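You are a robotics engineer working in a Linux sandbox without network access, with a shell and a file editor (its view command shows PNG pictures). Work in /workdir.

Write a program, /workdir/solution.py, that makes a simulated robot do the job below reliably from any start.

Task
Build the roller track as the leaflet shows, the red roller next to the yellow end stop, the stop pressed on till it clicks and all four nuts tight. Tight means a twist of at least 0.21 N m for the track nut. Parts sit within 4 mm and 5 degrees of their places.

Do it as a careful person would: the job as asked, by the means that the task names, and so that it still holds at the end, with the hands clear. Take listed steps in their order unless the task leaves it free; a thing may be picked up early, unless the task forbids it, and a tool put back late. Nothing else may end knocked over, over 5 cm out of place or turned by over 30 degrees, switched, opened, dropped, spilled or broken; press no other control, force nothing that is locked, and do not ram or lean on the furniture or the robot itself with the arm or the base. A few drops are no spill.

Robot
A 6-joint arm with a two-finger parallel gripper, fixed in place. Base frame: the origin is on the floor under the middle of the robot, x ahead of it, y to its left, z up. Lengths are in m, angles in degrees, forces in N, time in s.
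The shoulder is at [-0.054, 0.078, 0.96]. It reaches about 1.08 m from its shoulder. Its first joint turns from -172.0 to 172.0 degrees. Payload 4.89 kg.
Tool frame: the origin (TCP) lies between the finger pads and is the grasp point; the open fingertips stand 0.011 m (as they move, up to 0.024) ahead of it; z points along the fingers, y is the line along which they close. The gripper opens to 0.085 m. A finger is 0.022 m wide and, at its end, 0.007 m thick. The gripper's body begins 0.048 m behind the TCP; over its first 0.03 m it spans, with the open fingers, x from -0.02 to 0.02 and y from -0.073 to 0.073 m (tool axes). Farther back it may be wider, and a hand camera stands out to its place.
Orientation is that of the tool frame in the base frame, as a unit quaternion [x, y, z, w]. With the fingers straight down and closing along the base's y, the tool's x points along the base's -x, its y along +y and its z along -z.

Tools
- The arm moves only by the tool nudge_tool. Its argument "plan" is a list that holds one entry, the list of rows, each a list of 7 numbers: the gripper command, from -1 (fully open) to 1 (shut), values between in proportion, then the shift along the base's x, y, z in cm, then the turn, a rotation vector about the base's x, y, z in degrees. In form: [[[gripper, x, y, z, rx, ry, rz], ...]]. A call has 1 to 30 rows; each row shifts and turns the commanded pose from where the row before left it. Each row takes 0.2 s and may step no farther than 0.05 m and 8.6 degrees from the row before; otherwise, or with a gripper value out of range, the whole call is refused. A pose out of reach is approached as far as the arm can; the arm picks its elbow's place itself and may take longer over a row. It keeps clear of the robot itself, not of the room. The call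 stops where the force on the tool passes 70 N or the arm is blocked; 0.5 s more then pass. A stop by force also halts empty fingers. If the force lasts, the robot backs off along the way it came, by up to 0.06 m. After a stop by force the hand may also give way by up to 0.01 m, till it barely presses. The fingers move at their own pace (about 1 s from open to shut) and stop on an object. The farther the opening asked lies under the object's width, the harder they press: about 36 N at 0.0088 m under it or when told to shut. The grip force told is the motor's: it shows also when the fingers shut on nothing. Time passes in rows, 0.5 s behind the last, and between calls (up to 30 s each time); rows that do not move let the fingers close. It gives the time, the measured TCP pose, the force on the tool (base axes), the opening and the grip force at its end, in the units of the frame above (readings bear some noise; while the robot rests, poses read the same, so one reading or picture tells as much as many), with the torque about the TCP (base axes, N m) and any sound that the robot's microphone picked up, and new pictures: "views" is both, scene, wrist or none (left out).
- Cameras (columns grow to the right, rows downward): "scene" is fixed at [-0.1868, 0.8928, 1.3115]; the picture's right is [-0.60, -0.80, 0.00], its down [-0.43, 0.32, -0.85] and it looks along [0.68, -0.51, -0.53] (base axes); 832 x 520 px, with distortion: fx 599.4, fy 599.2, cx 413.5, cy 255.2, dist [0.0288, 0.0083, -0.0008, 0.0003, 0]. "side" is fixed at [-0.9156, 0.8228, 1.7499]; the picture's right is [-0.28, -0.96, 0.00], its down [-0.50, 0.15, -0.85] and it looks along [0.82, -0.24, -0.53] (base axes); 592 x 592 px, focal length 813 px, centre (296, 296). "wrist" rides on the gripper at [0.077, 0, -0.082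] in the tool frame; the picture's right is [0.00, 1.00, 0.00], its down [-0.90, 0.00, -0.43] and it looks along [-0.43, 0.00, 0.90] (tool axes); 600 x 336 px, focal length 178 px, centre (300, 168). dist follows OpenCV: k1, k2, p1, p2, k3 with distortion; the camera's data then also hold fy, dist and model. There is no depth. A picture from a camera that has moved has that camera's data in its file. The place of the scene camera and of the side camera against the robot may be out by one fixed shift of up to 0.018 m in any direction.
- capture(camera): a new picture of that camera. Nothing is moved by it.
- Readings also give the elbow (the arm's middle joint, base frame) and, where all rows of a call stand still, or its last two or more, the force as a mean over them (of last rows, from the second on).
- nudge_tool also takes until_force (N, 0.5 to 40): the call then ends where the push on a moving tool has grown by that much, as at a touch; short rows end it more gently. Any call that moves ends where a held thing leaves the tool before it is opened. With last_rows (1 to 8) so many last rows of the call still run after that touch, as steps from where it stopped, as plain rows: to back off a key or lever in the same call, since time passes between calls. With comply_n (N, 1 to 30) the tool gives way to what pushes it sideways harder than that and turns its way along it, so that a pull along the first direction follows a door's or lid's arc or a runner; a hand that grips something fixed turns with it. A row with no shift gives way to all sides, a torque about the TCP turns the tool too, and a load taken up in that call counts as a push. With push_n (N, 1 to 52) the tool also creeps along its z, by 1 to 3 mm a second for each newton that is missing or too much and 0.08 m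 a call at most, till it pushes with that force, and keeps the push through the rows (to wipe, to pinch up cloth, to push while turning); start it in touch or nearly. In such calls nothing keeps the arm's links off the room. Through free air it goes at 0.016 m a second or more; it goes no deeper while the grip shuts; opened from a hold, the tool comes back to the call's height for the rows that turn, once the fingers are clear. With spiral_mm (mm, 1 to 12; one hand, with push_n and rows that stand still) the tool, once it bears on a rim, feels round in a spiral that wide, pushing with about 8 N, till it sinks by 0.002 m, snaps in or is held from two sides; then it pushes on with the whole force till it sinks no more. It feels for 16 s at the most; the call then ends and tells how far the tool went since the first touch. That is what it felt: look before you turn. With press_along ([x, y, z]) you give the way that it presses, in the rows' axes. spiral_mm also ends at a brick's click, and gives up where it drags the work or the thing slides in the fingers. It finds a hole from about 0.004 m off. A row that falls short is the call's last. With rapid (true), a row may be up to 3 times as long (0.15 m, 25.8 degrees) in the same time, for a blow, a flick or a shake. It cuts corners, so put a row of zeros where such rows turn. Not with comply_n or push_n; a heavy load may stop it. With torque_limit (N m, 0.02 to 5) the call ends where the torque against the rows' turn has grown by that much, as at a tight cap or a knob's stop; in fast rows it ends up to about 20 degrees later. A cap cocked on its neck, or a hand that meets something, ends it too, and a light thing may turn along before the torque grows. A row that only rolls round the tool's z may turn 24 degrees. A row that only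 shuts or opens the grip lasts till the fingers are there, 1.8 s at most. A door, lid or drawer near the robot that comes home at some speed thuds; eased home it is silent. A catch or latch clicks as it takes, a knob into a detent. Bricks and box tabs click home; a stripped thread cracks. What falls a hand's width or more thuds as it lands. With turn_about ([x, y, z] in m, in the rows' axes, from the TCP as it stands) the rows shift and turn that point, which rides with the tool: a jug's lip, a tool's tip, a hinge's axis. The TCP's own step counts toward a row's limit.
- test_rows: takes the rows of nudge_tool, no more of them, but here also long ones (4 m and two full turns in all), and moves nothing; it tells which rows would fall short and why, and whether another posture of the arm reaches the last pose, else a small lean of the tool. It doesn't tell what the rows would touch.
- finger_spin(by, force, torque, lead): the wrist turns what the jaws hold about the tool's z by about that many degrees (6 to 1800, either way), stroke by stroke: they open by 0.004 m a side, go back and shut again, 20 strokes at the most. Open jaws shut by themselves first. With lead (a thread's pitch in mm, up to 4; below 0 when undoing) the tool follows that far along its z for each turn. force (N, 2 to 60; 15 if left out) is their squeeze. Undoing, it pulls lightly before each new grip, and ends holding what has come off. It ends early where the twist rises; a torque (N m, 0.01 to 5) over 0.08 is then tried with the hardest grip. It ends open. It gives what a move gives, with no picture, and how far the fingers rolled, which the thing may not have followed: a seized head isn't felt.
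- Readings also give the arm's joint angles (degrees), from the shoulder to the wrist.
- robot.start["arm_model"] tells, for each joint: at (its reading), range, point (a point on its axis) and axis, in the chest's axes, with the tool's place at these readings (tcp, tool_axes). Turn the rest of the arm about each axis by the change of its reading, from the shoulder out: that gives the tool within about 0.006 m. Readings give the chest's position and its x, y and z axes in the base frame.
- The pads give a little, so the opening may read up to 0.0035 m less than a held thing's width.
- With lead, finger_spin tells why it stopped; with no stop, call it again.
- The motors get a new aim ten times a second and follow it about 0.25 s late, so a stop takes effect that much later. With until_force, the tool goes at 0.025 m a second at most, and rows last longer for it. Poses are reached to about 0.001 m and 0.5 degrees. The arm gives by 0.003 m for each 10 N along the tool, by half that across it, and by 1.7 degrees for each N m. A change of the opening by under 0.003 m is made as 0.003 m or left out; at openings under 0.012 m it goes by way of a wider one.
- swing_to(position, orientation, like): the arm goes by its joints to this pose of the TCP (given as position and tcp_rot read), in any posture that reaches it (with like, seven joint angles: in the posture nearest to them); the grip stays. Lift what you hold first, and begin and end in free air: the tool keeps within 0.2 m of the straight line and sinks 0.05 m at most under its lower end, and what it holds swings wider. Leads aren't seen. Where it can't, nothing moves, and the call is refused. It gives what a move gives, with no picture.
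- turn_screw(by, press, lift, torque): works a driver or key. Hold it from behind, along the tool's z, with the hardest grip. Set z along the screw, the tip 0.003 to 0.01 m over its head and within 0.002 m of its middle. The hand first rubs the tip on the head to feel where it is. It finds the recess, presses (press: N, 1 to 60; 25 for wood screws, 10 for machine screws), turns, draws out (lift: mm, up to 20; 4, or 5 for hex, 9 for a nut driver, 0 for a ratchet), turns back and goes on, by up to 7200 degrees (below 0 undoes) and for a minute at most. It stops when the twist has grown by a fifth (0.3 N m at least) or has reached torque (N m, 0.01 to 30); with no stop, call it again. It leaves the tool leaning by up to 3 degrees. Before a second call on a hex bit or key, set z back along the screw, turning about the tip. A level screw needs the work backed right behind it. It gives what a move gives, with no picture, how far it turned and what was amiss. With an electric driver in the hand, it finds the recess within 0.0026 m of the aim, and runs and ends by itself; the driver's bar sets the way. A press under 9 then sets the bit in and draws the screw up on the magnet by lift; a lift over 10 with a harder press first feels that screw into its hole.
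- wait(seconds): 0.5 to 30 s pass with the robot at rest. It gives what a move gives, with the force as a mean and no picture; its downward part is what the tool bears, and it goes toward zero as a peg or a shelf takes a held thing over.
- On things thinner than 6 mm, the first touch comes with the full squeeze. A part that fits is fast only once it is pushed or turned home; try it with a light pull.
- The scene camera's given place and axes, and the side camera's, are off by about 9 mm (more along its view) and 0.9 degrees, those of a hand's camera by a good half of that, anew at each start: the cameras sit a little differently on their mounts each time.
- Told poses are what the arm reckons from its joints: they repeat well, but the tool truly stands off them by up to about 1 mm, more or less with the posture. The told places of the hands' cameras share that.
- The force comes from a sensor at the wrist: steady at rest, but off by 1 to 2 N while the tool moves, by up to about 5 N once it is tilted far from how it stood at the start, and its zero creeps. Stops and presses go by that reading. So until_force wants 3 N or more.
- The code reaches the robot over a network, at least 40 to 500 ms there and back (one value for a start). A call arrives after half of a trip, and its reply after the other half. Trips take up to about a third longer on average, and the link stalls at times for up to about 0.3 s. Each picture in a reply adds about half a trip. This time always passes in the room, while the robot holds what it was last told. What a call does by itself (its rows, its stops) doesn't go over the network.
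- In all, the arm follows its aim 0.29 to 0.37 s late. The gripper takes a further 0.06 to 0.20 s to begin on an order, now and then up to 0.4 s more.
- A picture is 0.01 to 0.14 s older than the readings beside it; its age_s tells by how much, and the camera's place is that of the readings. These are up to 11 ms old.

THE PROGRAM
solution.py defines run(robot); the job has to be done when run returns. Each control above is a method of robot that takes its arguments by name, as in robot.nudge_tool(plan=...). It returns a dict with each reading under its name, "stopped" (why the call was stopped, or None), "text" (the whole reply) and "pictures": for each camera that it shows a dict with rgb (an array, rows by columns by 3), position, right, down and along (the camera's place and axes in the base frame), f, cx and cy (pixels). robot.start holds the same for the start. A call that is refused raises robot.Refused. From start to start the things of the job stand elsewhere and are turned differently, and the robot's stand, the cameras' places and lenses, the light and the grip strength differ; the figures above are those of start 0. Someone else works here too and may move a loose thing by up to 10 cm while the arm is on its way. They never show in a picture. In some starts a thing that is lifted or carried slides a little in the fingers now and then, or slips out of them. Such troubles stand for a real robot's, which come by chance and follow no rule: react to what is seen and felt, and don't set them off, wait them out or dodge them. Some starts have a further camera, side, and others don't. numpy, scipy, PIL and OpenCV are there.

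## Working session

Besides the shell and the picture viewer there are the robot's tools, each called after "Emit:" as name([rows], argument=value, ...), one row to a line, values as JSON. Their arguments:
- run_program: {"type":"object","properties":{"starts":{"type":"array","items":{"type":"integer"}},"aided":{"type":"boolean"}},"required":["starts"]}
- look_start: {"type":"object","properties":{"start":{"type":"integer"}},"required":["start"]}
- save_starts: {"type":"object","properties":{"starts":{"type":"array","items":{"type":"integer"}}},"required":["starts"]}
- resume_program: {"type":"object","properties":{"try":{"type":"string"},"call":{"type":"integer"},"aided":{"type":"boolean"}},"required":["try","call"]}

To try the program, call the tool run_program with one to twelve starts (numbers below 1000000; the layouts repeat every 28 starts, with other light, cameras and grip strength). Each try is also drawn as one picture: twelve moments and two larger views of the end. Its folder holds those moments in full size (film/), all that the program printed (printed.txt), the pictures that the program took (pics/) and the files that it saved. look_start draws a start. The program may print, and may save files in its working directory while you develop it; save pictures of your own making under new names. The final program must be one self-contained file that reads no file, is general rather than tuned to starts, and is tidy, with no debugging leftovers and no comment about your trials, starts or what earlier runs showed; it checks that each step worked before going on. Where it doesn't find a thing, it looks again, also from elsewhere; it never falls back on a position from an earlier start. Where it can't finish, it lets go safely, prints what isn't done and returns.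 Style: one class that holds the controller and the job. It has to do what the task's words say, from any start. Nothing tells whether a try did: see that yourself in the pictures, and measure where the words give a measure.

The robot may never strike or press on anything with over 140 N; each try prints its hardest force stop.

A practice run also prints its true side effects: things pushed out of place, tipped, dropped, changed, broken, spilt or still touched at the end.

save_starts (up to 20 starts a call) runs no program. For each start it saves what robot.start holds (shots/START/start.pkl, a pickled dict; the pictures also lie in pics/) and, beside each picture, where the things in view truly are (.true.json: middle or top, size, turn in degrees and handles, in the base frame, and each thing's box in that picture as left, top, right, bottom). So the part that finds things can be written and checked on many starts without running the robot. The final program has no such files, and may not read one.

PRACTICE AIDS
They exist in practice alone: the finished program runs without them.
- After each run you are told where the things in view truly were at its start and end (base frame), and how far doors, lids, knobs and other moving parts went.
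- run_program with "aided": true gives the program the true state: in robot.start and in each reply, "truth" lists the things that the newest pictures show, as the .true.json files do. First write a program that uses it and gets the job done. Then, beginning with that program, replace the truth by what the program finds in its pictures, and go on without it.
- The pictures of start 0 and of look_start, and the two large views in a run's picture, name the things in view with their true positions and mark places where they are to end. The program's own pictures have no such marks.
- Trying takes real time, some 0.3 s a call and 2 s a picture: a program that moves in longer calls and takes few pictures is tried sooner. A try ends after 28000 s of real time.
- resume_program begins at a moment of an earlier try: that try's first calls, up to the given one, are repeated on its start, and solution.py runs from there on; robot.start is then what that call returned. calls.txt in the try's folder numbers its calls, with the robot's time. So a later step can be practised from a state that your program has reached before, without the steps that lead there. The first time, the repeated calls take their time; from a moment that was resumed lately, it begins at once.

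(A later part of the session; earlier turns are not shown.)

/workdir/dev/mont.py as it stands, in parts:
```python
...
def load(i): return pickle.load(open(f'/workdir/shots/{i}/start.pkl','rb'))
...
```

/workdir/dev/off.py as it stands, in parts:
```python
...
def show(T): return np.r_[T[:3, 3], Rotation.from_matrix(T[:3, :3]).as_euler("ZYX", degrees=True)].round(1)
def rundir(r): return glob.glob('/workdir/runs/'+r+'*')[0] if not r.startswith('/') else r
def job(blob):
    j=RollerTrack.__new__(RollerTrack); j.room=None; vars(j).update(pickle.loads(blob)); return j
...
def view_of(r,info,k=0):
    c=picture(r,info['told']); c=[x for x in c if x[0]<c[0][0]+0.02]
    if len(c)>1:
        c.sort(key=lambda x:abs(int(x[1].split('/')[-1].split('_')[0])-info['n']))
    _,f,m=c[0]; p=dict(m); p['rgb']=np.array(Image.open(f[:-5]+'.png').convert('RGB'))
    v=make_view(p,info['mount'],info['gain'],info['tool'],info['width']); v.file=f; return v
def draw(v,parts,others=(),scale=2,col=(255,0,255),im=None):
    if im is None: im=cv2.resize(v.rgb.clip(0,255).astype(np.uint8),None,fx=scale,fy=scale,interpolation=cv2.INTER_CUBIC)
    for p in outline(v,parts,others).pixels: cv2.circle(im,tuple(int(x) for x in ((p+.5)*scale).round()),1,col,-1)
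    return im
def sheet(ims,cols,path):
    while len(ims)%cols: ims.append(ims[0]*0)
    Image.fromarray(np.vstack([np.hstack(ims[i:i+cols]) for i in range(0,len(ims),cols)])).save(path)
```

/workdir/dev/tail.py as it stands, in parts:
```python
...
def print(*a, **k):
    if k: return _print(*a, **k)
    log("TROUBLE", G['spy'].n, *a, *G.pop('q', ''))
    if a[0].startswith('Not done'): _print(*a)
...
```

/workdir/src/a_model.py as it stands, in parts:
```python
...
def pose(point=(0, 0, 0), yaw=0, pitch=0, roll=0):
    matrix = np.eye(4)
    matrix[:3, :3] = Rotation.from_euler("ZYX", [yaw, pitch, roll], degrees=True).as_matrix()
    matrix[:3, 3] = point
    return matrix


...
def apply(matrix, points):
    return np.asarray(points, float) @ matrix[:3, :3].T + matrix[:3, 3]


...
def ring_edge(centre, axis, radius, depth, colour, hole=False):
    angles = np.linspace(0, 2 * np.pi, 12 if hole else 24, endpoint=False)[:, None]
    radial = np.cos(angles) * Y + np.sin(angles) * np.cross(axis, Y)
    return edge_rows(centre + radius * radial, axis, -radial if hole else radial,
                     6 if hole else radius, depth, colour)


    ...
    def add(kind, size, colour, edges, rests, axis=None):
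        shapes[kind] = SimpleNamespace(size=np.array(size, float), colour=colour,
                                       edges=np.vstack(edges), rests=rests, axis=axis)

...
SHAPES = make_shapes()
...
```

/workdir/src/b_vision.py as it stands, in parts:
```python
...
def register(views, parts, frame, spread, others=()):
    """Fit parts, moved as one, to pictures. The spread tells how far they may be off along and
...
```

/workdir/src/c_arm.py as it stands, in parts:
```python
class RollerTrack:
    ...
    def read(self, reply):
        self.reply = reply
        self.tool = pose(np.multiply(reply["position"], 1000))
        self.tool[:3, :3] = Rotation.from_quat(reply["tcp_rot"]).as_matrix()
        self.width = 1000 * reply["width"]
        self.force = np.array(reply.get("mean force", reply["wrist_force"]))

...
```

```bash
cd /workdir && sed -n 340,660p src/d_job.py; cat dev/off.py dev/sv.py dev/vf.py lg.sh
```

```text
        place, outward = part[1], self.outward(part[1][:3, 3])
        if (2 * Z - toward(outward)) @ place[:3, 2] > 0:
            place[:] = place @ pose(roll=180)
        if abs(place[2, 2]) > 0.7:
            goal = self.viewpoint(place[:3, 3], outward, 0, 230)
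        else:
            goal = self.viewpoint(place[:3, 3], bearing(place[:3, 2]), -35, 210)
        self.travel(goal)
        view = self.look(goal)
        self.sight(part, view)
        spots = [(x, 0, -31) for x in (-PEG_Y, PEG_Y, -10, 0, 10)]
        levels = view.smooth[cells(view, project(view, apply(place, spots)))][:, 0]
        if levels[:2].mean() > 0.7 * levels[2:].mean():
            place[:] = place @ pose(roll=180)

    def upright(self, kind):
        """A loose part of a kind that lies the right way up; it is tipped over till it does."""
        part = self.nearest(kind)
        for _ in range(8):
            flat, place = self.lies_flat(part), part[1]
            if kind == "stop" and flat and abs(place[2, 1]) < 0.7:
                self.find_holes(part)
            up = place[2, 2] if kind in ("rail", "stop") else abs(place[2, 2])
            if up > 0.7 and (flat or kind not in ("nut", "stop")):
                return part
            flip = flat and self.grasp_for(part, True)[0] < 12
            self.take(part, flip)
            part = self.set_aside(flip)
        raise RuntimeError(f"the {kind} could not be turned upright")

    # ---- Building in ----

    def hand_over(self, point, heading):
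        """The upright tool pose at a point, along a heading or against it, as suits the arm."""
        return min((hand(point, heading + turn) for turn in (0, 180)),
                   key=lambda place: abs(self.posture(place)[2]))

    def tool_for(self, seat, height):
        """The tool pose that has the held part a height over a seat on the bed."""
        return shifted(self.bed @ seat, height * Z) @ inv(self.held.grip)

    def end_heights(self, seat):
        """How high the held part's ends are over their seat."""
        half = SHAPES[self.held.kind].size[0] * 0.45 * X
        return apply(inv(self.bed @ seat) @ self.tool @ self.held.grip, [half, -half])[:, 2]

    def hover(self, seat, height):
        """Hold the part over its seat, measuring both in one picture."""
        view = self.look(self.tool_for(seat, height))
        self.check_hold(view)
        self.track([view])

    def insert(self, seat):
        """Bring the held part to a seat and lower it in."""
        kind = self.held.kind
        entry = HANDLING[kind].entry
        if self.held.grip[2, 2] > 0:
            self.held.grip = self.held.grip @ pose(roll=180)
        seat = min((seat @ pose(yaw=yaw) for yaw in ((0,) if kind == "nut" else (0, 180))),
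                   key=lambda seat: abs(self.posture(self.tool_for(seat, 0))[2])
                   + 500 * (not self.reaches(self.tool_for(seat, 60), 2)))
        self.travel(self.tool_for(seat, entry + 30))
        self.hover(seat, entry + 30)
        for x, y in ((0, 0), (0, 0), (1, 1), (-1, -1)):
            self.hover(seat, entry + 6)
            aim = seat @ pose((x, y, 0))
            self.settle(self.tool_for(aim, entry + 4))
            if self.lower(aim):
                return
            self.wiggle(0.8, entry + 6 - min(*self.end_heights(seat), entry))
        raise RuntimeError(f"the {kind} does not go in")

    def lower(self, seat):
        """Lower the held part from just over the track. Tells whether it got down to its seat."""
        handling = HANDLING[self.held.kind]

        def down_to(height, force=4):
            self.feel(shifted(self.aim, min(0, height - self.end_heights(seat).mean()) * Z), force, 3)

        def is_under(height):
            self.check_hold(self.look())
            return self.end_heights(seat).max() < max(height, handling.slack)

        if self.held.kind == "nut":
            down_to(6)
            if self.end_heights(seat).mean() > handling.slack:
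                self.send([self.aim], 2, push_n=5, spiral_mm=5, press_along=[0, 0, -1])
                self.aim = self.tool
            return self.end_heights(seat).mean() < handling.slack + 1
        for height in handling.catches:
            down_to(height - 2)
            for size in (1, 1.8):
                self.wiggle(size)
                down_to(self.end_heights(seat).mean() - 5)
                if is_under(height - 3):
                    break
            else:
                return False
        for _ in range(2):
            down_to(-3, 6)
            if is_under(0):
                return True
        return False

    def bed_in(self, seat):
        """Feel that both ends of a bar are down; rub one that is not, to get it over the shoulder."""
        for x in (-112, 112):
            for size in (1.2, 1.6, 2, 2.4, 0):
                height = self.touch(apply(self.bed @ seat, (x, 0, 3)))
                if height < 3 or not size:
                    break
                self.wiggle(size)
            if abs(height) > 3:
                raise RuntimeError("the bar does not lie on its rail")

    def tighten(self, seat, tips):
        """Run the nut between the fingertips down its stud, stroke by stroke, and pull it tight."""
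        outward, width = self.outward(tips), SHAPES["nut"].size[1]

        def at(turn):
            return hand(tips + fingertip(width) * Z, outward + turn)

        def turn_to(end, opening, **options):
            """Work the fingers, then turn the hand. Tells whether it got to the end."""
            start = wrap(bearing(-self.aim[:3, 0]) - outward)
            turns = np.linspace(start, end, int(abs(end - start) / 24.5) + 2)[1:]
            self.opening = opening
            if self.send([self.aim, *map(at, turns)], rapid=True, **options):
                return True
            self.aim = self.tool
            return False

        self.grip(38)
        self.move(at(wrap(bearing(-self.aim[:3, 0]) - outward)))
        for _ in range(10):
            tips[2] = max(tips[2] - 2, self.bed[2, 3] + 47)
            turn_to(120, 38)
            free = turn_to(-120, 0, torque_limit=0.2)
            if abs(self.width - width) > 1.5:
                raise RuntimeError("the nut is not on its stud")
            if not free:
                break
        tips[2] = self.bed[2, 3] + 47
        for torque in (0.36, 0.36, 0.36, 0.32, 0.28):
            turn_to(0, 38)
            self.read(self.robot.finger_spin(by=90, torque=torque, lead=1))
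            self.aim = self.tool
            if "torque asked" in (self.reply["stopped"] or ""):
                break
        else:
            raise RuntimeError("the nut did not get tight")
        if self.touch(apply(self.bed @ seat, 8 * Z)) > 3.5:
            raise RuntimeError("the nut is not all the way down")

    def press(self, seat):
        """Press the stop down with the shut fingertips till it clicks."""
        if not -3 < self.touch(apply(self.bed @ seat, 31 * Z)) < HANDLING["stop"].slack:
            raise RuntimeError("the stop is not on its pegs")
        while not self.clicked:
            sunk = (self.tool - self.aim)[2, 3]
            if self.force[2] > 56 or sunk > 30 or not self.send([shifted(self.aim, -2 * Z)], 2):
                self.aim = self.tool
                raise RuntimeError("the stop did not click")

    def confirm(self, kind, seat):
        """See from above that a rail or roller sits in its seat."""
        view = self.look(self.within_reach(shifted(self.aim, 65 * Z)))
        self.track([view], fresh=[(kind, self.bed @ seat)])
        place = self.bed @ seat
        fit = best_fit([view], [(kind, place)], place,
                       [(1, 1, 1, 0.2, 0.2, 0.3), (5, 5, 20, 1, 5, 2)], self.assembly())
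        if fit.quality < 0.35 or not self.sits_at((kind, fit.motion @ place), seat, 4.5):
            raise RuntimeError(f"the {kind} does not sit right")

    # ---- Making room ----

    def plan_pull(self):
        """The shift that brings the far studs within reach of the upright tool and meets the
        fewest things; the beds along its way; and the small things that are in that way."""
        studs = apply(self.bed, [(x, y, 130) for x, y in STUDS])
        plans = []
        for angle in range(-30, 31, 10):
            way, length = toward(bearing(self.front()[:3, 1]) + 180 + angle), 0
            while not all(self.reaches(hand(stud + length * way, self.outward(stud)), 14 if length else 8)
                          for stud in studs):
                length += 4
            beds = [("bed", shifted(self.bed, share * length * way)) for share in (0.3, 0.6, 1)]
            blockers = [part for part in self.loose if gap(bulk(*part), beds)
                        < min(gap(bulk(*part), [("bed", self.bed)]) - 4, 16 if part[0] == "nut" else 26)]
            small = [part for part in blockers if part[0] in ("nut", "stop")]
            cost = 20 * len(blockers) - 19 * len(small) + length / 50 + abs(angle) / 60
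            plans.append((cost, length * way, beds, small))
        return min(plans, key=lambda plan: plan[0])[1:]

    def make_room(self, kind):
        """Take other parts off the track. While it is bare but for its rails, and the arm can't
        reach all studs, clear the way and pull it nearer."""
        for _ in range(12):
            pull, beds, blockers = self.plan_pull() if len(self.built) in (2, 3) else (0 * Z, [], [])
            blockers += [part for part in self.loose if part[0] != kind and self.on_track(part)]
            if blockers:
                self.take(min(blockers, key=lambda part: self.grasp_for(part)[0] - 5 * (part[0] == "stop")))
                self.set_aside(avoid=beds)
            elif pull.any():
                self.pull_bed(pull)
            else:
                return
        raise RuntimeError("the bed could not be drawn within reach")

    def pull_bed(self, pull):
        def grasp(height):
            rail = self.bed @ self.built[1][1]
            return self.hand_over(apply(rail, (height - 3 + fingertip(20)) * Z), bearing(rail[:3, 0]))

        self.opening = 36
        self.travel(grasp(70))
        self.track([self.look(grasp(70))])
        self.move(grasp(28))
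        if self.feel(grasp(0), 6, 6):
            raise RuntimeError("something is in the way to the rail")
        self.grip(0)
        before = self.tool
        self.send(self.line_to(shifted(self.aim, pull), 7), 1)
        self.aim = self.tool
        self.bed = shifted(self.bed, (self.tool - before)[:3, 3] * (1, 1, 0))
        self.grip(36)
        self.track([self.look(shifted(self.aim, 100 * Z))])

    # ---- The job ----

    def steps(self):
        """The leaflet's steps, each as the kind of part and its seat."""
        far = np.sign(self.bed[:3, 1] @ self.table[:3, 1]) * STUD_Y
        return [
            *(("rail", pose((0, y, 23))) for y in (-far, far)),
            *(("roller", pose((x, 0, 32), 90)) for x in SLOTS[:-1]),
            ("red roller", pose((SLOTS[-1], 0, 32), 90)),
            *(("bar", pose((0, y, 41))) for y in (far, -far)),
            *(("nut", pose((*stud, 52), bearing(stud))) for stud in STUDS),
            ("stop", pose((PEG_X, 0, 39), 90))]

    def fit(self, kind, seat):
        """Build one part in. After a mishap it may lie in its seat already."""
        rest = [part for part in self.loose
                if part[0] != kind or not self.sits_at(part, seat, HANDLING[kind].slack)]
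        if len(rest) < len(self.loose):
            self.loose, self.opening = rest, 40
            place = self.bed @ seat
            above = self.hand_over(apply(place, (SHAPES[kind].size[2] / 2 + 40) * Z),
                                   bearing(place[:3, 0]))
            self.travel(above)
            self.track([self.look(above)], fresh=[(kind, place)])
            tips = apply(self.bed @ seat, Z)
        else:
            self.make_room(kind)
            self.take(self.upright(kind))
            self.insert(seat)
            tips = apply(self.tool @ self.held.grip, -3 * Z)
            if kind != "nut":
                self.let_go()
            self.held = None
        if kind == "bar":
            self.bed_in(seat)
        elif kind == "nut":
            self.tighten(seat, tips)
        elif kind == "stop":
            self.press(seat)
        else:
            self.confirm(kind, seat)
        self.built.append((kind, seat))

    def free_the_hand(self):
        """Put back what is held, or else open the fingers off whatever is between them."""
        if self.held:
            self.put_down(self.held.home)
        elif self.opening < self.width - 3:
            self.grip(self.width + 10)

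    def attempt(self, kind, seat):
        """Fit a part, looking over the table afresh after each mishap."""
        for tries in range(TRIES):
            try:
                if tries or not self.surveys:
                    self.free_the_hand()
                    self.survey([(kind, seat)])
                return self.fit(kind, seat)
            except (RuntimeError, self.robot.Refused) as trouble:
                print(f"Fitting a {kind}: {trouble}.")
        raise RuntimeError(f"a {kind} could not be fitted")

    def withdraw(self):
        """Let go of what is held, if need be right below the hand, and lift the hand clear."""
        with suppress(RuntimeError, self.robot.Refused):
            self.free_the_hand()
        with suppress(RuntimeError, self.robot.Refused):
            if self.held:
                self.feel(shifted(self.aim, -300 * Z))
                self.let_go()
        with suppress(RuntimeError, self.robot.Refused):
            if self.table is not None:
                self.rise(200)

    def build(self):
        """Do the whole job, or as much of it as can be done."""
        try:
            self.find_bed()
            self.calibrate()
            for kind, seat in self.steps():
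                self.attempt(kind, seat)
        except (RuntimeError, self.robot.Refused) as trouble:
            left = {kind: handling.count - sum(name == kind for name, _ in self.built)
                    for kind, handling in HANDLING.items()}
            print(f"Not done, as {trouble}. Still to be fitted:",
                  ", ".join(f"{count} x {kind}" for kind, count in left.items() if count))
        finally:
            self.withdraw()


def run(robot):
    RollerTrack(robot).build()
# offline helpers: load the sources and saved states
import pickle,glob,json,sys,time
from PIL import Image
exec(''.join(open('/workdir/src/'+n+'.py').read() for n in ('a_model','b_vision','c_arm','d_job')))
np.set_printoptions(suppress=True, linewidth=220)
def show(T): return np.r_[T[:3, 3], Rotation.from_matrix(T[:3, :3]).as_euler("ZYX", degrees=True)].round(1)
def rundir(r): return glob.glob('/workdir/runs/'+r+'*')[0] if not r.startswith('/') else r
def job(blob):
    j=RollerTrack.__new__(RollerTrack); j.room=None; vars(j).update(pickle.loads(blob)); return j
def state(r,n): return job(pickle.load(open(rundir(r)+'/states.pkl','rb'))[n])
_idx={}
def picture(r,told):
    d=rundir(r)
    if d not in _idx: _idx[d]=[(f,json.load(open(f))) for f in sorted(glob.glob(d+'/pics/*wrist.json'))]
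    c=[(norm(np.multiply(m['position'],1000)-told[:3,3])+100*norm(m['along']-told[:3,2]),f,m) for f,m in _idx[d]]
    return sorted(c,key=lambda x:x[0])
def view_of(r,info,k=0):
    c=picture(r,info['told']); c=[x for x in c if x[0]<c[0][0]+0.02]
    if len(c)>1:
        c.sort(key=lambda x:abs(int(x[1].split('/')[-1].split('_')[0])-info['n']))
    _,f,m=c[0]; p=dict(m); p['rgb']=np.array(Image.open(f[:-5]+'.png').convert('RGB'))
    v=make_view(p,info['mount'],info['gain'],info['tool'],info['width']); v.file=f; return v
def draw(v,parts,others=(),scale=2,col=(255,0,255),im=None):
    if im is None: im=cv2.resize(v.rgb.clip(0,255).astype(np.uint8),None,fx=scale,fy=scale,interpolation=cv2.INTER_CUBIC)
    for p in outline(v,parts,others).pixels: cv2.circle(im,tuple(int(x) for x in ((p+.5)*scale).round()),1,col,-1)
    return im
def sheet(ims,cols,path):
    while len(ims)%cols: ims.append(ims[0]*0)
    Image.fromarray(np.vstack([np.hstack(ims[i:i+cols]) for i in range(0,len(ims),cols)])).save(path)
"""sv.py RUNGLOB [call ...] : replays surveys offline, compares with the truth"""
exec(open('/workdir/dev/off.py').read())
NAME={'side rail':'rail','keeper bar':'bar','track roller':'roller','brake roller':'red roller','track nut':'nut','end stop':'stop'}
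def replay(d,s,verbose=False):
    j=job(s['state']); j.table_end=596; views=[view_of(d,i) for i in s['views']]
    truth={}
    for i in s['views']:
        for t in i['truth'] or []:
            if t['name'] in NAME: truth[t['name'],tuple(np.round(t['centre'],2))]=t
    t0=time.time()
    try: j.take_stock(views,s['frames'],s['seats'])
    except RuntimeError as e: print('  ERR',e)
    bad=[]; parts=j.others()[1:]
    for t in truth.values():
        c=np.multiply(t['centre'],1000); e=min([norm(p[:3,3]-c) for k,p in parts if k==NAME[t['name']]]+[999])
        if e>6: bad.append(('miss',t['name'],apply(inv(j.table),c).round().tolist(),t['tilt'],round(e)))
    for k,p in j.loose:
        e=min([norm(p[:3,3]-np.multiply(t['centre'],1000)) for t in truth.values() if NAME[t['name']]==k]+[999])
        if e>6: bad.append(('false',k,show(inv(j.table)@p).round().tolist()))
    if bad or verbose: print(d[-12:],s['n'],f'{time.time()-t0:.0f}s',*bad,flush=True)
    return j,views,bad
if __name__=='__main__':
    n=0
    for d in sorted(glob.glob('/workdir/runs/'+sys.argv[1]+'*')):
        for s in pickle.load(open(d+'/surv.pkl','rb')):
            if (len(sys.argv)>2 and str(s['n']) in sys.argv[2:]) or (len(sys.argv)==2 and s['n']>20):
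                j,views,bad=replay(d,s,len(sys.argv)>2); n+=1
                if len(sys.argv)>2: sheet([draw(v,j.others(),scale=1.4) for v in views[1:4]+[views[0]]],2,'/workdir/v/a.png')
    print(n,'surveys')
"""vf.py RUN scale cols call[:who] ...  draws logged fits (green: edge found, red: not, yellow: soft)"""
exec(open('/workdir/dev/off.py').read())
r,sc,cols=sys.argv[1],float(sys.argv[2]),int(sys.argv[3])
FS=pickle.load(open(rundir(r)+'/fits.pkl','rb'));ims=[]
for a in sys.argv[4:]:
    n,*w=a.split(':');n=max(F['n'] for F in FS if F['n']<=int(n))
    fs=[F for F in FS if F['n']==n and (not w or F['who'].startswith(w[0]))]
    for info in [F for F in FS if F['n']==n][0]['views']:
        v=view_of(r,info); im=cv2.resize(v.rgb.clip(0,255).astype('u1'),None,fx=sc,fy=sc,interpolation=cv2.INTER_CUBIC)
        for i,F in enumerate(fs):
            e=outline(v,[(k,F['motion']@p) for k,p in F['parts']],F['others']);m=measure(e,1.5)
            for p,s,x in zip(e.pixels,e.sharp,m): cv2.circle(im,tuple(((p+.5)*sc-.5).round().astype(int).tolist()),1,((0,255,0) if abs(x)<.9 else (255,0,0)) if s else (255,255,0),-1)
            cv2.putText(im,f"{n} {F['who']} {F['quality']:.2f}",(5,20+20*i),0,.6,(0,255,255),2)
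        ims.append(im)
sheet(ims,cols,'/workdir/v/a.png')
# lg.sh RUNGLOB [grep pattern] [width]
for d in /workdir/runs/$1*; do echo "#### $d"; grep -E "${2:-.}" $d/log.txt | cut -c1-${3:-200}; done
```

```bash
cd /workdir && cat src/a_model.py src/b_vision.py src/c_arm.py src/d_job.py > solution.py && cp -r src src_bak4 && ls runs | tail -20 && sed -n '/bar/,$p' runs/022_start123/log.txt | grep -n "" | sed -n '1,200p' | cut -c1-190 | awk '/attempt bar/{f=1} f' | head -90
```

```text
019_start13
019_start20
020_start108
020_start109
020_start110
020_start111
020_start112
020_start113
021_start114
021_start115
021_start116
021_start117
021_start118
021_start119
022_start120
022_start121
022_start122
022_start123
022_start124
022_start125
90:== 348 attempt bar 1150.7
91:354 take bar 20.2 33.6 32 [43.3 0.0 -28.6 0.0 13.8 -0.0] si.71
92:361 settle [-0.1 88.0 65.2 -0.3 -0.1 0.3] ch.71 tr.83 ch.70 tr.83
93:371 lower True [1.5 88.5 47.9 -0.1 -0.1 0.2] [-1.4 -2.8 0.2] ch.86 ch.70 ch.76
94:376 settle 
95:377 touch -1.0
96:379 settle 
97:380 touch -0.8
98:== 380 attempt bar 1216.7
99:387 take bar 20.2 33.9 32 [42.5 0.0 -33.5 -0.0 21.0 -0.0] si.93
100:394 settle [-0.2 -87.7 65.6 -0.2 -0.0 0.1] ch.62 tr.84[1.2 2.8 0.6 -0.1 -0.0] ch.72 tr.81[-0.1 1.5 0.2 0.1 -0.0]
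101:401 lower False [-0.2 -88.7 52.4 -0.6 4.0 0.3] [-3.1 -0.5 -0.9] ch.69[-0.1 -0.4 0.7 -0.4 2.6] ch.73
102:404 settle [0.1 -87.4 64.4 0.3 -0.1 0.1] ch.63 tr.75
103:411 lower False [-0.2 -87.5 54.9 1.0 -2.8 -0.4] [-2.9 3.2 -0.8] ch.55 ch.56[1.8 -0.5 -0.1 0.0 -2.2]
104:414 settle [0.6 -87.1 64.6 -0.1 0.1 0.3] ch.58[-1.1 -0.5 1.8 0.1 0.1] tr.83[4.6 0.1 0.2 0.2 -0.0]
105:421 lower False [1.6 -87.9 62.4 -0.2 0.0 -0.2] [-2.6 0.2 -0.7] ch.71 ch.74
106:425 settle [-1.1 -88.7 65.7 0.2 -0.1 -0.2] ch.71 tr.82
107:432 lower False [-0.8 -88.5 62.2 0.3 -0.1 -0.2] [-2.4 -0.0 -0.5] ch.79 ch.78
108:TROUBLE 433 Fitting a bar: the bar does not go in.
109:== 433 free_the_hand  1338.2
110:441 put_down [417.8 34.5 15.3 72.8 -0.1 0.1]
111:447 survey 4s missing ['nut'] new  tr.61[-5.9 -3.6 0.4 -0.1 -0.0]
112:452 survey 8s missing ['nut'] new  tr.60
113:458 take bar 20.2 33.9 32 [42.9 0.0 -33.9 0.0 20.8 0.0] si.90
114:   !! forced drop 460 bar
115:TROUBLE 460 Fitting a bar: it slipped out of the fingers.
116:== 460 free_the_hand  1412.7
117:466 survey 9s missing ['nut'] new bar [430 -34 4 72 0 -1] tr.57
118:471 survey 8s missing ['nut'] new  tr.57
119:TROUBLE 475 Fitting a bar: something is in the way to the bar. si.71
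120:== 475 free_the_hand  1471.4
121:481 survey 5s missing ['nut'] new  tr.66
122:486 survey 8s missing ['nut'] new  tr.66
123:493 take bar 20.2 33.8 32 [86.7 0.0 -21.6 0.0 -0.1 -0.0] si.87[1.7 0.4 -0.1 -0.1 -0.0] si.77
124:500 settle [0.1 -88.2 65.2 0.0 -0.0 0.2] ch.64 tr.79 ch.69 tr.79
125:510 lower True [0.1 -89.0 46.2 -0.1 0.2 -0.1] [-1.8 -1.1 -0.5] ch.70 ch.65 ch.64
126:515 settle 
127:516 touch 4.9
128:519 settle 
129:520 touch -0.5
130:522 settle 
131:523 touch -0.6
132:== 523 attempt nut 1598.8
133:530 take nut 28.1 33.7 40 [-0.2 0.0 -20.7 0.0 0.1 0.0] si.68
134:535 settle [-136.5 -88.4 69.7 -147.0 -0.1 -0.0] ch.43[2.0 0.2 -0.4 -0.0 -0.2] tr.67[0.6 -2.2 0.5 -0.3 0.0] ch.50 tr.75
135:536 lower True [-136.3 -88.6 57.7 -146.9 -0.1 0.2] [-3.3 -0.2 -0.7]
136:563 settle 
137:564 touch -1.0
138:564 tighten 1726.5
139:== 564 attempt nut 1726.5
140:571 take nut 27.4 33.8 40 [-0.0 0.0 -20.8 0.0 0.0 0.0] si.69
141:576 settle [-136.2 88.1 69.5 147.1 -0.1 -0.1] ch.37 ch.49[7.3 -0.1 -5.1 0.0 -7.2] tr.70 ch.48 tr.73[0.1 0.1 1.6 -0.0 0.0]
142:577 lower True [-136.3 87.8 59.3 147.1 -0.1 -0.1] [-2.5 -1.1 2.7]
143:TROUBLE 581 Fitting a nut: the nut is not on its stud.
144:== 581 free_the_hand  1759.3
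145:587 survey 4s missing ['nut'] new nut [-221 24 8 -179 3 0] tr.57
146:592 survey 6s missing ['nut'] new  tr.58
147:598 take nut 27.4 33.8 40 [0.0 0.0 -20.7 0.0 -0.2 0.0] si.68
148:603 settle [-136.3 88.1 69.7 146.9 0.3 0.1] ch.31 ch.56[6.8 -0.0 -5.0 0.0 -6.9] tr.60 ch.53 tr.58
149:604 lower True [-136.4 88.2 60.9 146.9 0.3 0.1] [-1.8 -0.9 1.1]
150:TROUBLE 608 Fitting a nut: the nut is not on its stud.
151:== 608 free_the_hand  1842.2
152:614 survey 4s missing ['nut'] new  tr.63
153:619 survey 7s missing ['nut'] new  tr.63
154:625 take nut 27.4 34.1 40 [-0.7 0.0 -20.8 0.0 -0.3 0.0] si.71
155:630 settle [-135.6 88.0 70.0 147.4 0.0 0.1] ch.40[1.5 0.0 -0.3 -0.0 -0.3] tr.66 ch.42 tr.48
156:631 lower True [-136.0 88.1 61.4 147.4 0.1 -0.0] [-1.6 -1.1 0.2]
157:658 settle 
158:659 touch -0.6
159:659 tighten 2006.7
160:== 659 attempt nut 2006.7
161:TROUBLE 659 Fitting a nut: no loose nut is in sight.
162:== 659 free_the_hand  2006.7
163:665 survey 4s missing ['nut'] new  tr.58
164:670 survey 7s missing ['nut'] new nut [140 -94 17 -41 35 0] tr.58
165:TROUBLE 672 Fitting a nut: the nut is not where it was seen. si.28[-0.3 2.0 -0.0 2.6 -6.2]
166:== 672 free_the_hand  2062.5
167:678 survey 4s missing ['nut'] new  tr.63
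168:683 survey 6s missing ['nut'] new  tr.63
169:TROUBLE 683 Fitting a nut: no loose nut is in sight.
170:== 683 free_the_hand  2105.1
171:688 survey 4s missing ['nut'] new  tr.58
172:693 survey 7s missing ['nut'] new  tr.58
173:TROUBLE 693 Fitting a nut: no loose nut is in sight.
174:== 693 free_the_hand  2155.1
175:698 survey 4s missing ['nut'] new  tr.64
176:703 survey 6s missing ['nut'] new  tr.64
177:TROUBLE 703 Fitting a nut: no loose nut is in sight.
178:== 703 free_the_hand  2196.8
179:708 survey 4s missing ['nut'] new  tr.63
```

```bash
cd /workdir && python dev/vf.py 022_start123 1.6 2 573:ch 574:ch 600:ch 627:ch && python - <<'E'
exec(open('dev/off.py').read())
FS=pickle.load(open(rundir('022_start123')+'/fits.pkl','rb'))
for F in FS:
    if 570<F['n']<632: print(F['n'],F['who'],round(F['quality'],2),show(inv(F['frame'])@F['motion']@F['frame']))
E
```

```text
574 check_hold 0.37 [ 0.6  0.1  0.  -0.   0.  -0. ]
574 check_hold 0.49 [ 7.3 -0.1 -5.1  0.  -7.2  0. ]
574 track 0.7 [-0.4 -0.9  1.4  0.1  0.  -0. ]
575 check_hold 0.48 [ 0.2 -0.  -0.9  0.  -0.2  0. ]
575 track 0.73 [ 0.1  0.1  1.6 -0.   0.  -0. ]
587 track 0.57 [ 0.1  0.2  0.4  0.1  0.  -0. ]
592 track 0.58 [-0.   0.   0.4  0.   0.   0. ]
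594 sight 0.68 [ 0.5  0.1 -0.  -0.  -0.  -0. ]
601 check_hold 0.31 [ 0.4  0.1  0.   0.   0.  -0. ]
601 check_hold 0.56 [ 6.8 -0.  -5.   0.  -6.9  0. ]
601 track 0.6 [ 0.2 -0.4  1.3 -0.1  0.  -0. ]
602 check_hold 0.53 [-0.2 -0.  -0.  -0.  -0.   0. ]
602 track 0.58 [-0.3  0.3  0.8  0.1  0.  -0. ]
614 track 0.63 [-0.3 -0.1  0.4  0.  -0.   0. ]
619 track 0.63 [-0.   0.   0.4 -0.  -0.  -0. ]
621 sight 0.71 [-0.2  0.1 -0.   0.  -0.   0. ]
628 check_hold 0.4 [ 1.5  0.  -0.3 -0.  -0.3  0. ]
628 track 0.66 [ 0.3 -0.2  1.4 -0.1  0.  -0. ]
629 check_hold 0.42 [ 0.  0.  0.  0. -0. -0.]
629 track 0.48 [-0.2  0.7  0.1  0.2  0.  -0. ]
```

View /workdir/v/a.png

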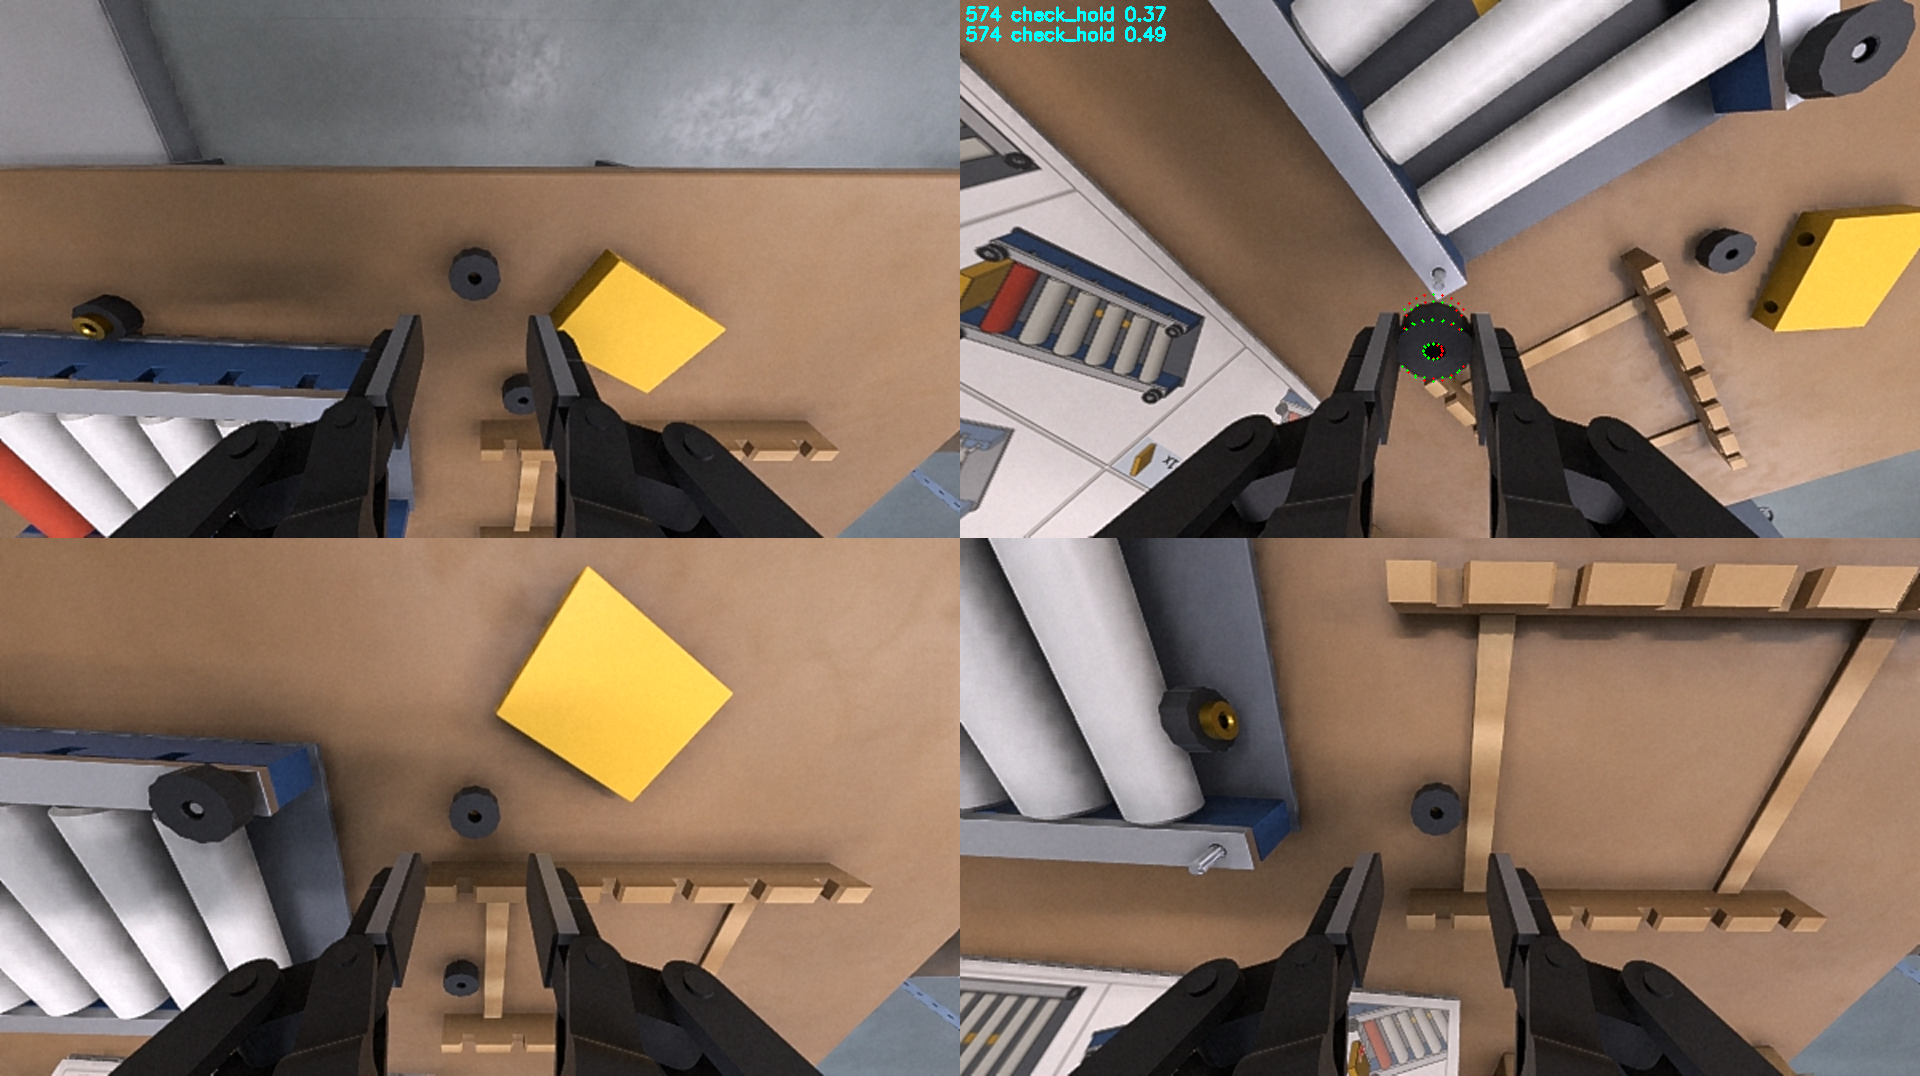

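```bash
cd /workdir && python - <<'E'
exec(open('dev/off.py').read())
r='022_start123'
FS=pickle.load(open(rundir(r)+'/fits.pkl','rb'))
ims=[]
def crop(n,who,c,h=40,parts=None):
    F=[F for F in FS if F['n']<=n and F['who']==who][-1]
    v=view_of(r,F['views'][0]); sc=6
    im=cv2.resize((255*(v.rgb.clip(0,255)/255)**.6).astype('u1'),None,fx=sc,fy=sc,interpolation=cv2.INTER_CUBIC)
    if parts: im=draw(v,[(k,p) for k,p in F['parts']],scale=sc,im=im)
    ims.append(im[(c[1]-h)*sc:(c[1]+h)*sc,(c[0]-h)*sc:(c[0]+h)*sc])
crop(573,'sight',(68,198)); crop(627,'sight',(150,112)); crop(574,'check_hold',(298,212)); crop(574,'check_hold',(298,212),parts=1)
crop(574,'check_hold',(478,157));crop(574,'check_hold',(558,41)); crop(601,'check_hold',(298,212)); crop(628,'check_hold',(298,212),parts=1)
sheet(ims,4,'v/a.png')
E
python - <<'E'
import json,glob
f=sorted(glob.glob('/workdir/shots/*/pics/*wrist.true.json'))[:1]
for t in json.load(open(f[0])):
    if 'nut' in t['name']: print(t); break
E
```

```text
Traceback (most recent call last):
  File "<stdin>", line 4, in <module>
TypeError: string indices must be integers, not 'str'
```

View /workdir/v/a.png

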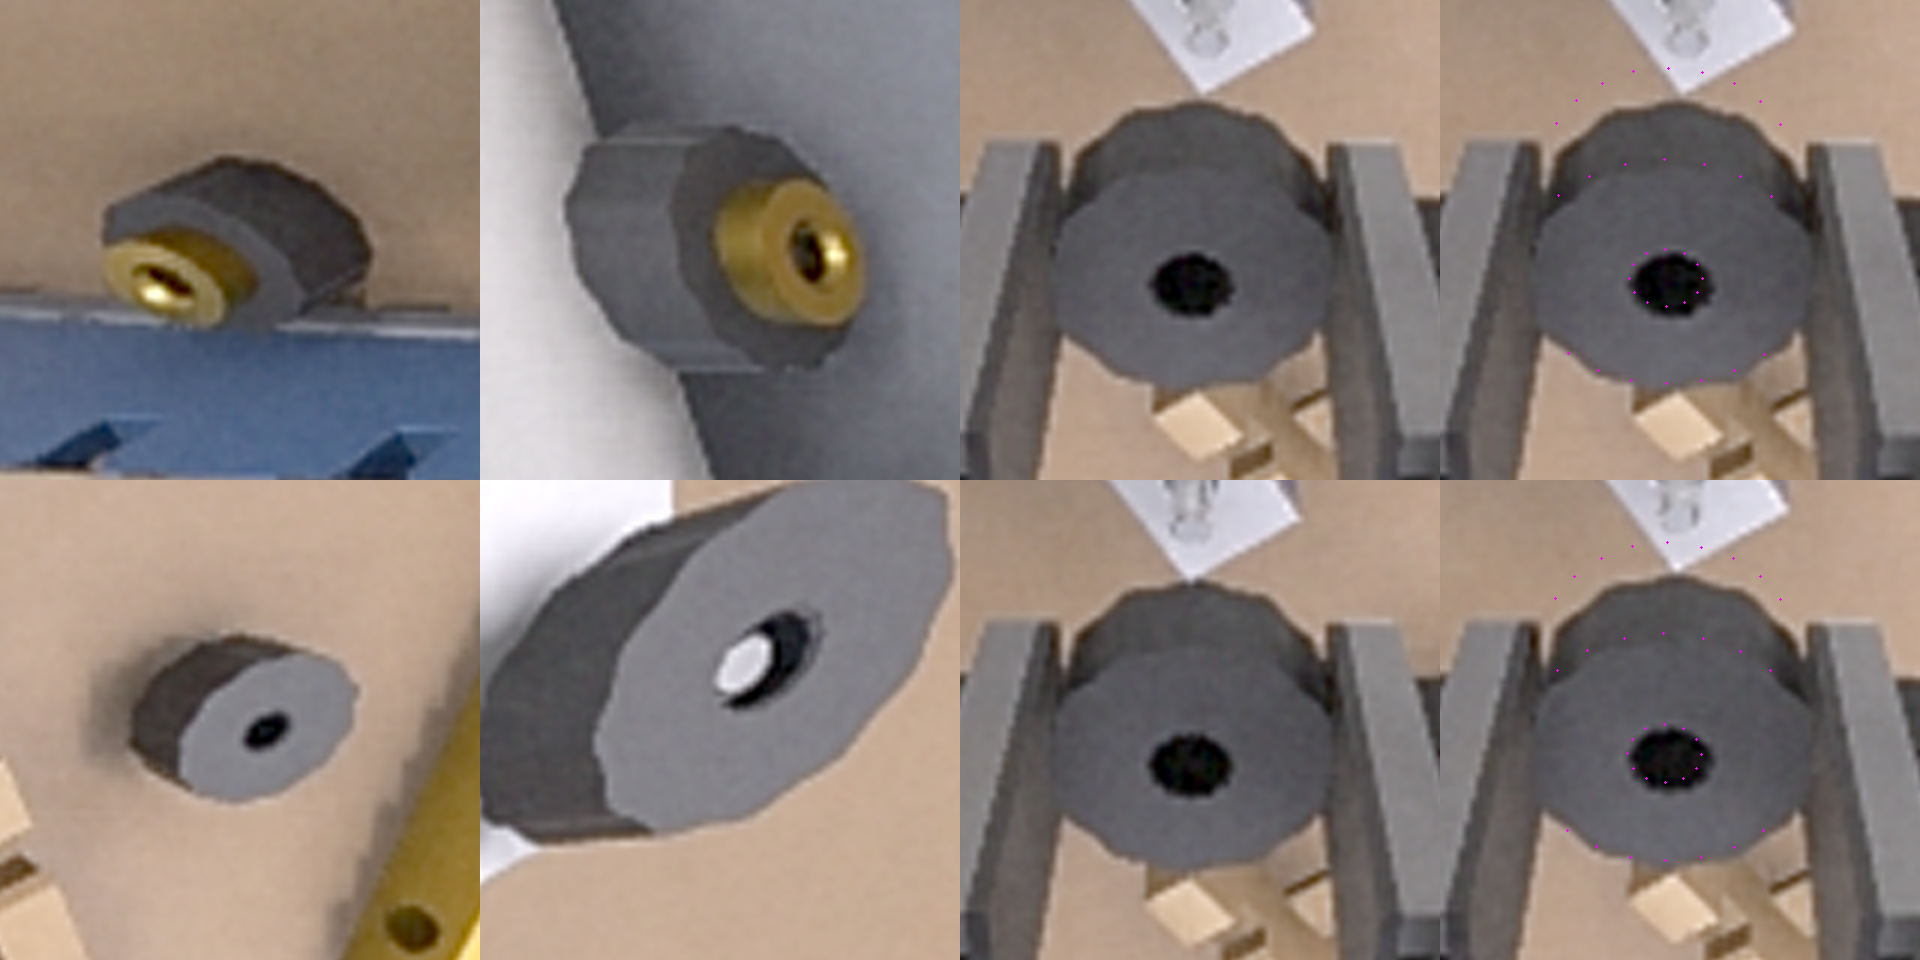

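```bash
cd /workdir && cat > dev/nutdim.py <<'E'
exec(open('/workdir/dev/off.py').read())
import random
S=[]
for d in sorted(glob.glob('runs/02[012]*')):
    for F in pickle.load(open(d+'/fits.pkl','rb')):
        if F['parts'][0][0]=='nut' and F['who'] in('sight','check_hold') and abs(F['parts'][0][1][2,2])>.99 and F['spread'][0]!=12 and F['spread'][0]!=30: S.append((d,F))
random.seed(0); random.shuffle(S); S=S[:60]
V=[(view_of(d.split('/')[-1],F['views'][0]),F) for d,F in S]
pickle.dump(S,open('/tmp/nutS.pkl','wb'))
def model(R,low,top=8,hole=3.5):
    return np.vstack([ring_edge(top*Z,Z,R,top-low,'black'),ring_edge(top*Z,Z,hole,0,'black',True),ring_edge(low*Z,-Z,R,top-low,'black')])
for R,low,hole in [(13.7,-8,3.5),(13.7,-5,3.5),(13.7,-4,3.5),(13.7,-3,3.5),(13.7,-2,3.5),(13.7,-1,3.5),(14,-3,3.5),(13.4,-3,3.5),(13.7,-3,3.9),(13.7,-3,3.1)]:
    sh=SHAPES['nut']; sh.edges=model(R,low,8,hole); sh.size[:2]=2*R
    out={'sight':[],'check_hold':[]}
    for v,F in V:
        k,p=F['parts'][0]; p=F['motion']@p
        if p[2,2]<0: p=p@pose(roll=180)
        f=register([v],[(k,p)],p,(1.5,1.5,.3,.1,.1,.1),F['others']); out[F['who']].append(f.quality)
    print(R,low,hole,{k:(round(np.mean(q),3),round(min(q),2)) for k,q in out.items()})
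E
python dev/nutdim.py; python - <<'E'
import json,glob
f=sorted(glob.glob('/workdir/shots/*/pics/*wrist.true.json'))[:1]
t=json.load(open(f[0])); print(str(t)[:1500])
E
```

```text
13.7 -8 3.5 {'sight': (np.float64(0.689), np.float64(0.64)), 'check_hold': (np.float64(0.61), np.float64(0.41))}
13.7 -5 3.5 {'sight': (np.float64(0.803), np.float64(0.69)), 'check_hold': (np.float64(0.643), np.float64(0.41))}
13.7 -4 3.5 {'sight': (np.float64(0.87), np.float64(0.77)), 'check_hold': (np.float64(0.78), np.float64(0.4))}
13.7 -3 3.5 {'sight': (np.float64(0.891), np.float64(0.82)), 'check_hold': (np.float64(0.869), np.float64(0.38))}
13.7 -2 3.5 {'sight': (np.float64(0.904), np.float64(0.83)), 'check_hold': (np.float64(0.844), np.float64(0.4))}
13.7 -1 3.5 {'sight': (np.float64(0.916), np.float64(0.83)), 'check_hold': (np.float64(0.717), np.float64(0.4))}
14 -3 3.5 {'sight': (np.float64(0.872), np.float64(0.81)), 'check_hold': (np.float64(0.744), np.float64(0.39))}
13.4 -3 3.5 {'sight': (np.float64(0.874), np.float64(0.77)), 'check_hold': (np.float64(0.878), np.float64(0.46))}
13.7 -3 3.9 {'sight': (np.float64(0.868), np.float64(0.73)), 'check_hold': (np.float64(0.91), np.float64(0.63))}
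13.7 -3 3.1 {'sight': (np.float64(0.872), np.float64(0.76)), 'check_hold': (np.float64(0.578), np.float64(0.31))}
{'time_s': 0.0, 'things': [{'name': 'track bed', 'centre': [0.651, 0.454, 0.769], 'size': [0.31, 0.2, 0.058], 'yaw': -44.0, 'tilt': 0, 'foot_top_z': [0.74, 0.798], 'box': [245, 235, 367, 314]}, {'name': 'side rail', 'centre': [0.785, 0.285, 0.755], 'size': [0.3, 0.02, 0.03], 'yaw': 49.0, 'tilt': 0, 'foot_top_z': [0.74, 0.77], 'box': [205, 284, 262, 316]}, {'name': 'keeper bar', 'centre': [0.857, 0.122, 0.755], 'size': [0.3, 0.02, 0.006], 'yaw': 49.0, 'tilt': 0, 'foot_top_z': [0.752, 0.758], 'box': [213, 321, 229, 331]}, {'name': 'side rail', 'centre': [0.753, 0.184, 0.755], 'size': [0.3, 0.02, 0.03], 'yaw': 45.0, 'tilt': 0, 'foot_top_z': [0.74, 0.77], 'box': [202, 288, 249, 321]}, {'name': 'keeper bar', 'centre': [0.899, 0.085, 0.755], 'size': [0.3, 0.02, 0.006], 'yaw': 49.0, 'tilt': 0, 'foot_top_z': [0.752, 0.758]}, {'name': 'track roller', 'centre': [0.351, 0.632, 0.76], 'size': [0.028, 0.028, 0.188], 'yaw': -53.0, 'tilt': 90, 'foot_top_z': [0.746, 0.774], 'box': [366, 168, 410, 226]}, {'name': 'track roller', 'centre': [0.377, 0.598, 0.76], 'size': [0.028, 0.028, 0.188], 'yaw': -53.0, 'tilt': 90, 'foot_top_z': [0.746, 0.774], 'box': [348, 180, 372, 214]}, {'name': 'track roller', 'centre': [0.404, 0.564, 0.76], 'size': [0.028, 0.028, 0.188], 'yaw': -53.0, 'tilt': 90, 'foot_top_z': [0.746, 0.774], 'box': [330, 191, 373, 245]}, {'name': 'track roller', 'centre': [0.273, 0.734, 0.76], 'size': [0.028, 0.028, 0.188], 'yaw': -53.0, 'tilt': 90, 'foot_top_z': [0.746, 0.774], 'box'
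```

```bash
cd /workdir && cat > dev/odd.py <<'E'
exec(open('/workdir/dev/off.py').read())
for d in sorted(glob.glob('runs/*')):
    try: S=pickle.load(open(d+'/surv.pkl','rb'))
    except Exception: continue
    seen=set()
    for s in S:
        j=job(s['state'])
        for i in s['views']:
            for t in i['truth'] or []:
                c=np.multiply(t['centre'],1000)
                z=c[2]
                norm_z={'track nut':(748,792),'side rail':(755,763),'keeper bar':(755,781),'track roller':(760,772),'brake roller':(760,772),'end stop':(749,779)}.get(t['name'])
                if norm_z is None: continue
                if min(abs(z-n) for n in norm_z)>1.1 or (t['name']=='track nut' and t['tilt']>3):
                    key=t['name'],tuple((c/8).round())
                    if key not in seen:
                        seen.add(key); print(d[5:],s['n'],len(s['views']),t['name'],apply(inv(j.table),c).round(),'bed',apply(inv(j.bed),c).round(),'tilt',t['tilt'],len(j.built))
E
python dev/odd.py
```

```text
019_start11 286 5 end stop [-353. -194.   43.] bed [-353. -126.   42.] tilt 90 2
019_start13 180 5 end stop [ 503. -159.   42.] bed [-504.  144.   42.] tilt 90 2
019_start20 14 5 end stop [  70. -153.   31.] bed [-70. 153.  31.] tilt 0 1
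021_start115 83 5 track roller [-219.   -2.   29.] bed [-232.   -1.   29.] tilt 84 3
021_start116 209 5 track roller [ 88. -97.  48.] bed [-57.   5.  47.] tilt 87 3
021_start116 301 5 track roller [-194.  -93.   15.] bed [224.  36.  14.] tilt 90 7
021_start117 315 5 track nut [ 47. -35.  47.] bed [-43.  -3.  46.] tilt 3 11
021_start117 521 5 track nut [-131. -125.   59.] bed [136.  88.  58.] tilt 0 14
021_start118 81 5 track roller [-229.  -37.   13.] bed [-222.  -45.   13.] tilt 90 3
021_start119 119 5 track roller [-86. -27.  50.] bed [-86. -27.  49.] tilt 89 5
022_start120 56 5 side rail [17. -4. 18.] bed [ 8. -4. 18.] tilt 90 2
022_start120 103 5 side rail [-295. -174.   10.] bed [-292. -193.   10.] tilt 90 2
022_start121 187 5 track roller [-179.  -62.   14.] bed [-203.    4.   14.] tilt 90 7
022_start121 224 5 brake roller [-319.  -32.   28.] bed [-334.   62.   27.] tilt 90 8
022_start121 306 5 keeper bar [  98. -127.   37.] bed [  54. -114.   37.] tilt 10 10
022_start122 591 5 end stop [ 238. -148.   31.] bed [ 231. -151.   31.] tilt 0 15
022_start123 269 5 track nut [  25. -180.    8.] bed [  24. -114.    8.] tilt 180 6
022_start123 466 5 keeper bar [430. -32.   3.] bed [420.  57.   3.] tilt 0 10
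022_start123 614 5 track nut [-121.  -23.   22.] bed [-131.   35.   22.] tilt 90 12
022_start124 61 5 track nut [-237. -204.   14.] bed [-250. -179.   14.] tilt 90 2
022_start124 274 5 track roller [-523. -663. -726.] bed [-572. -555. -726.] tilt 90 7
022_start125 332 5 track nut [ 135. -103.   59.] bed [-135.   88.   59.] tilt 0 12
```

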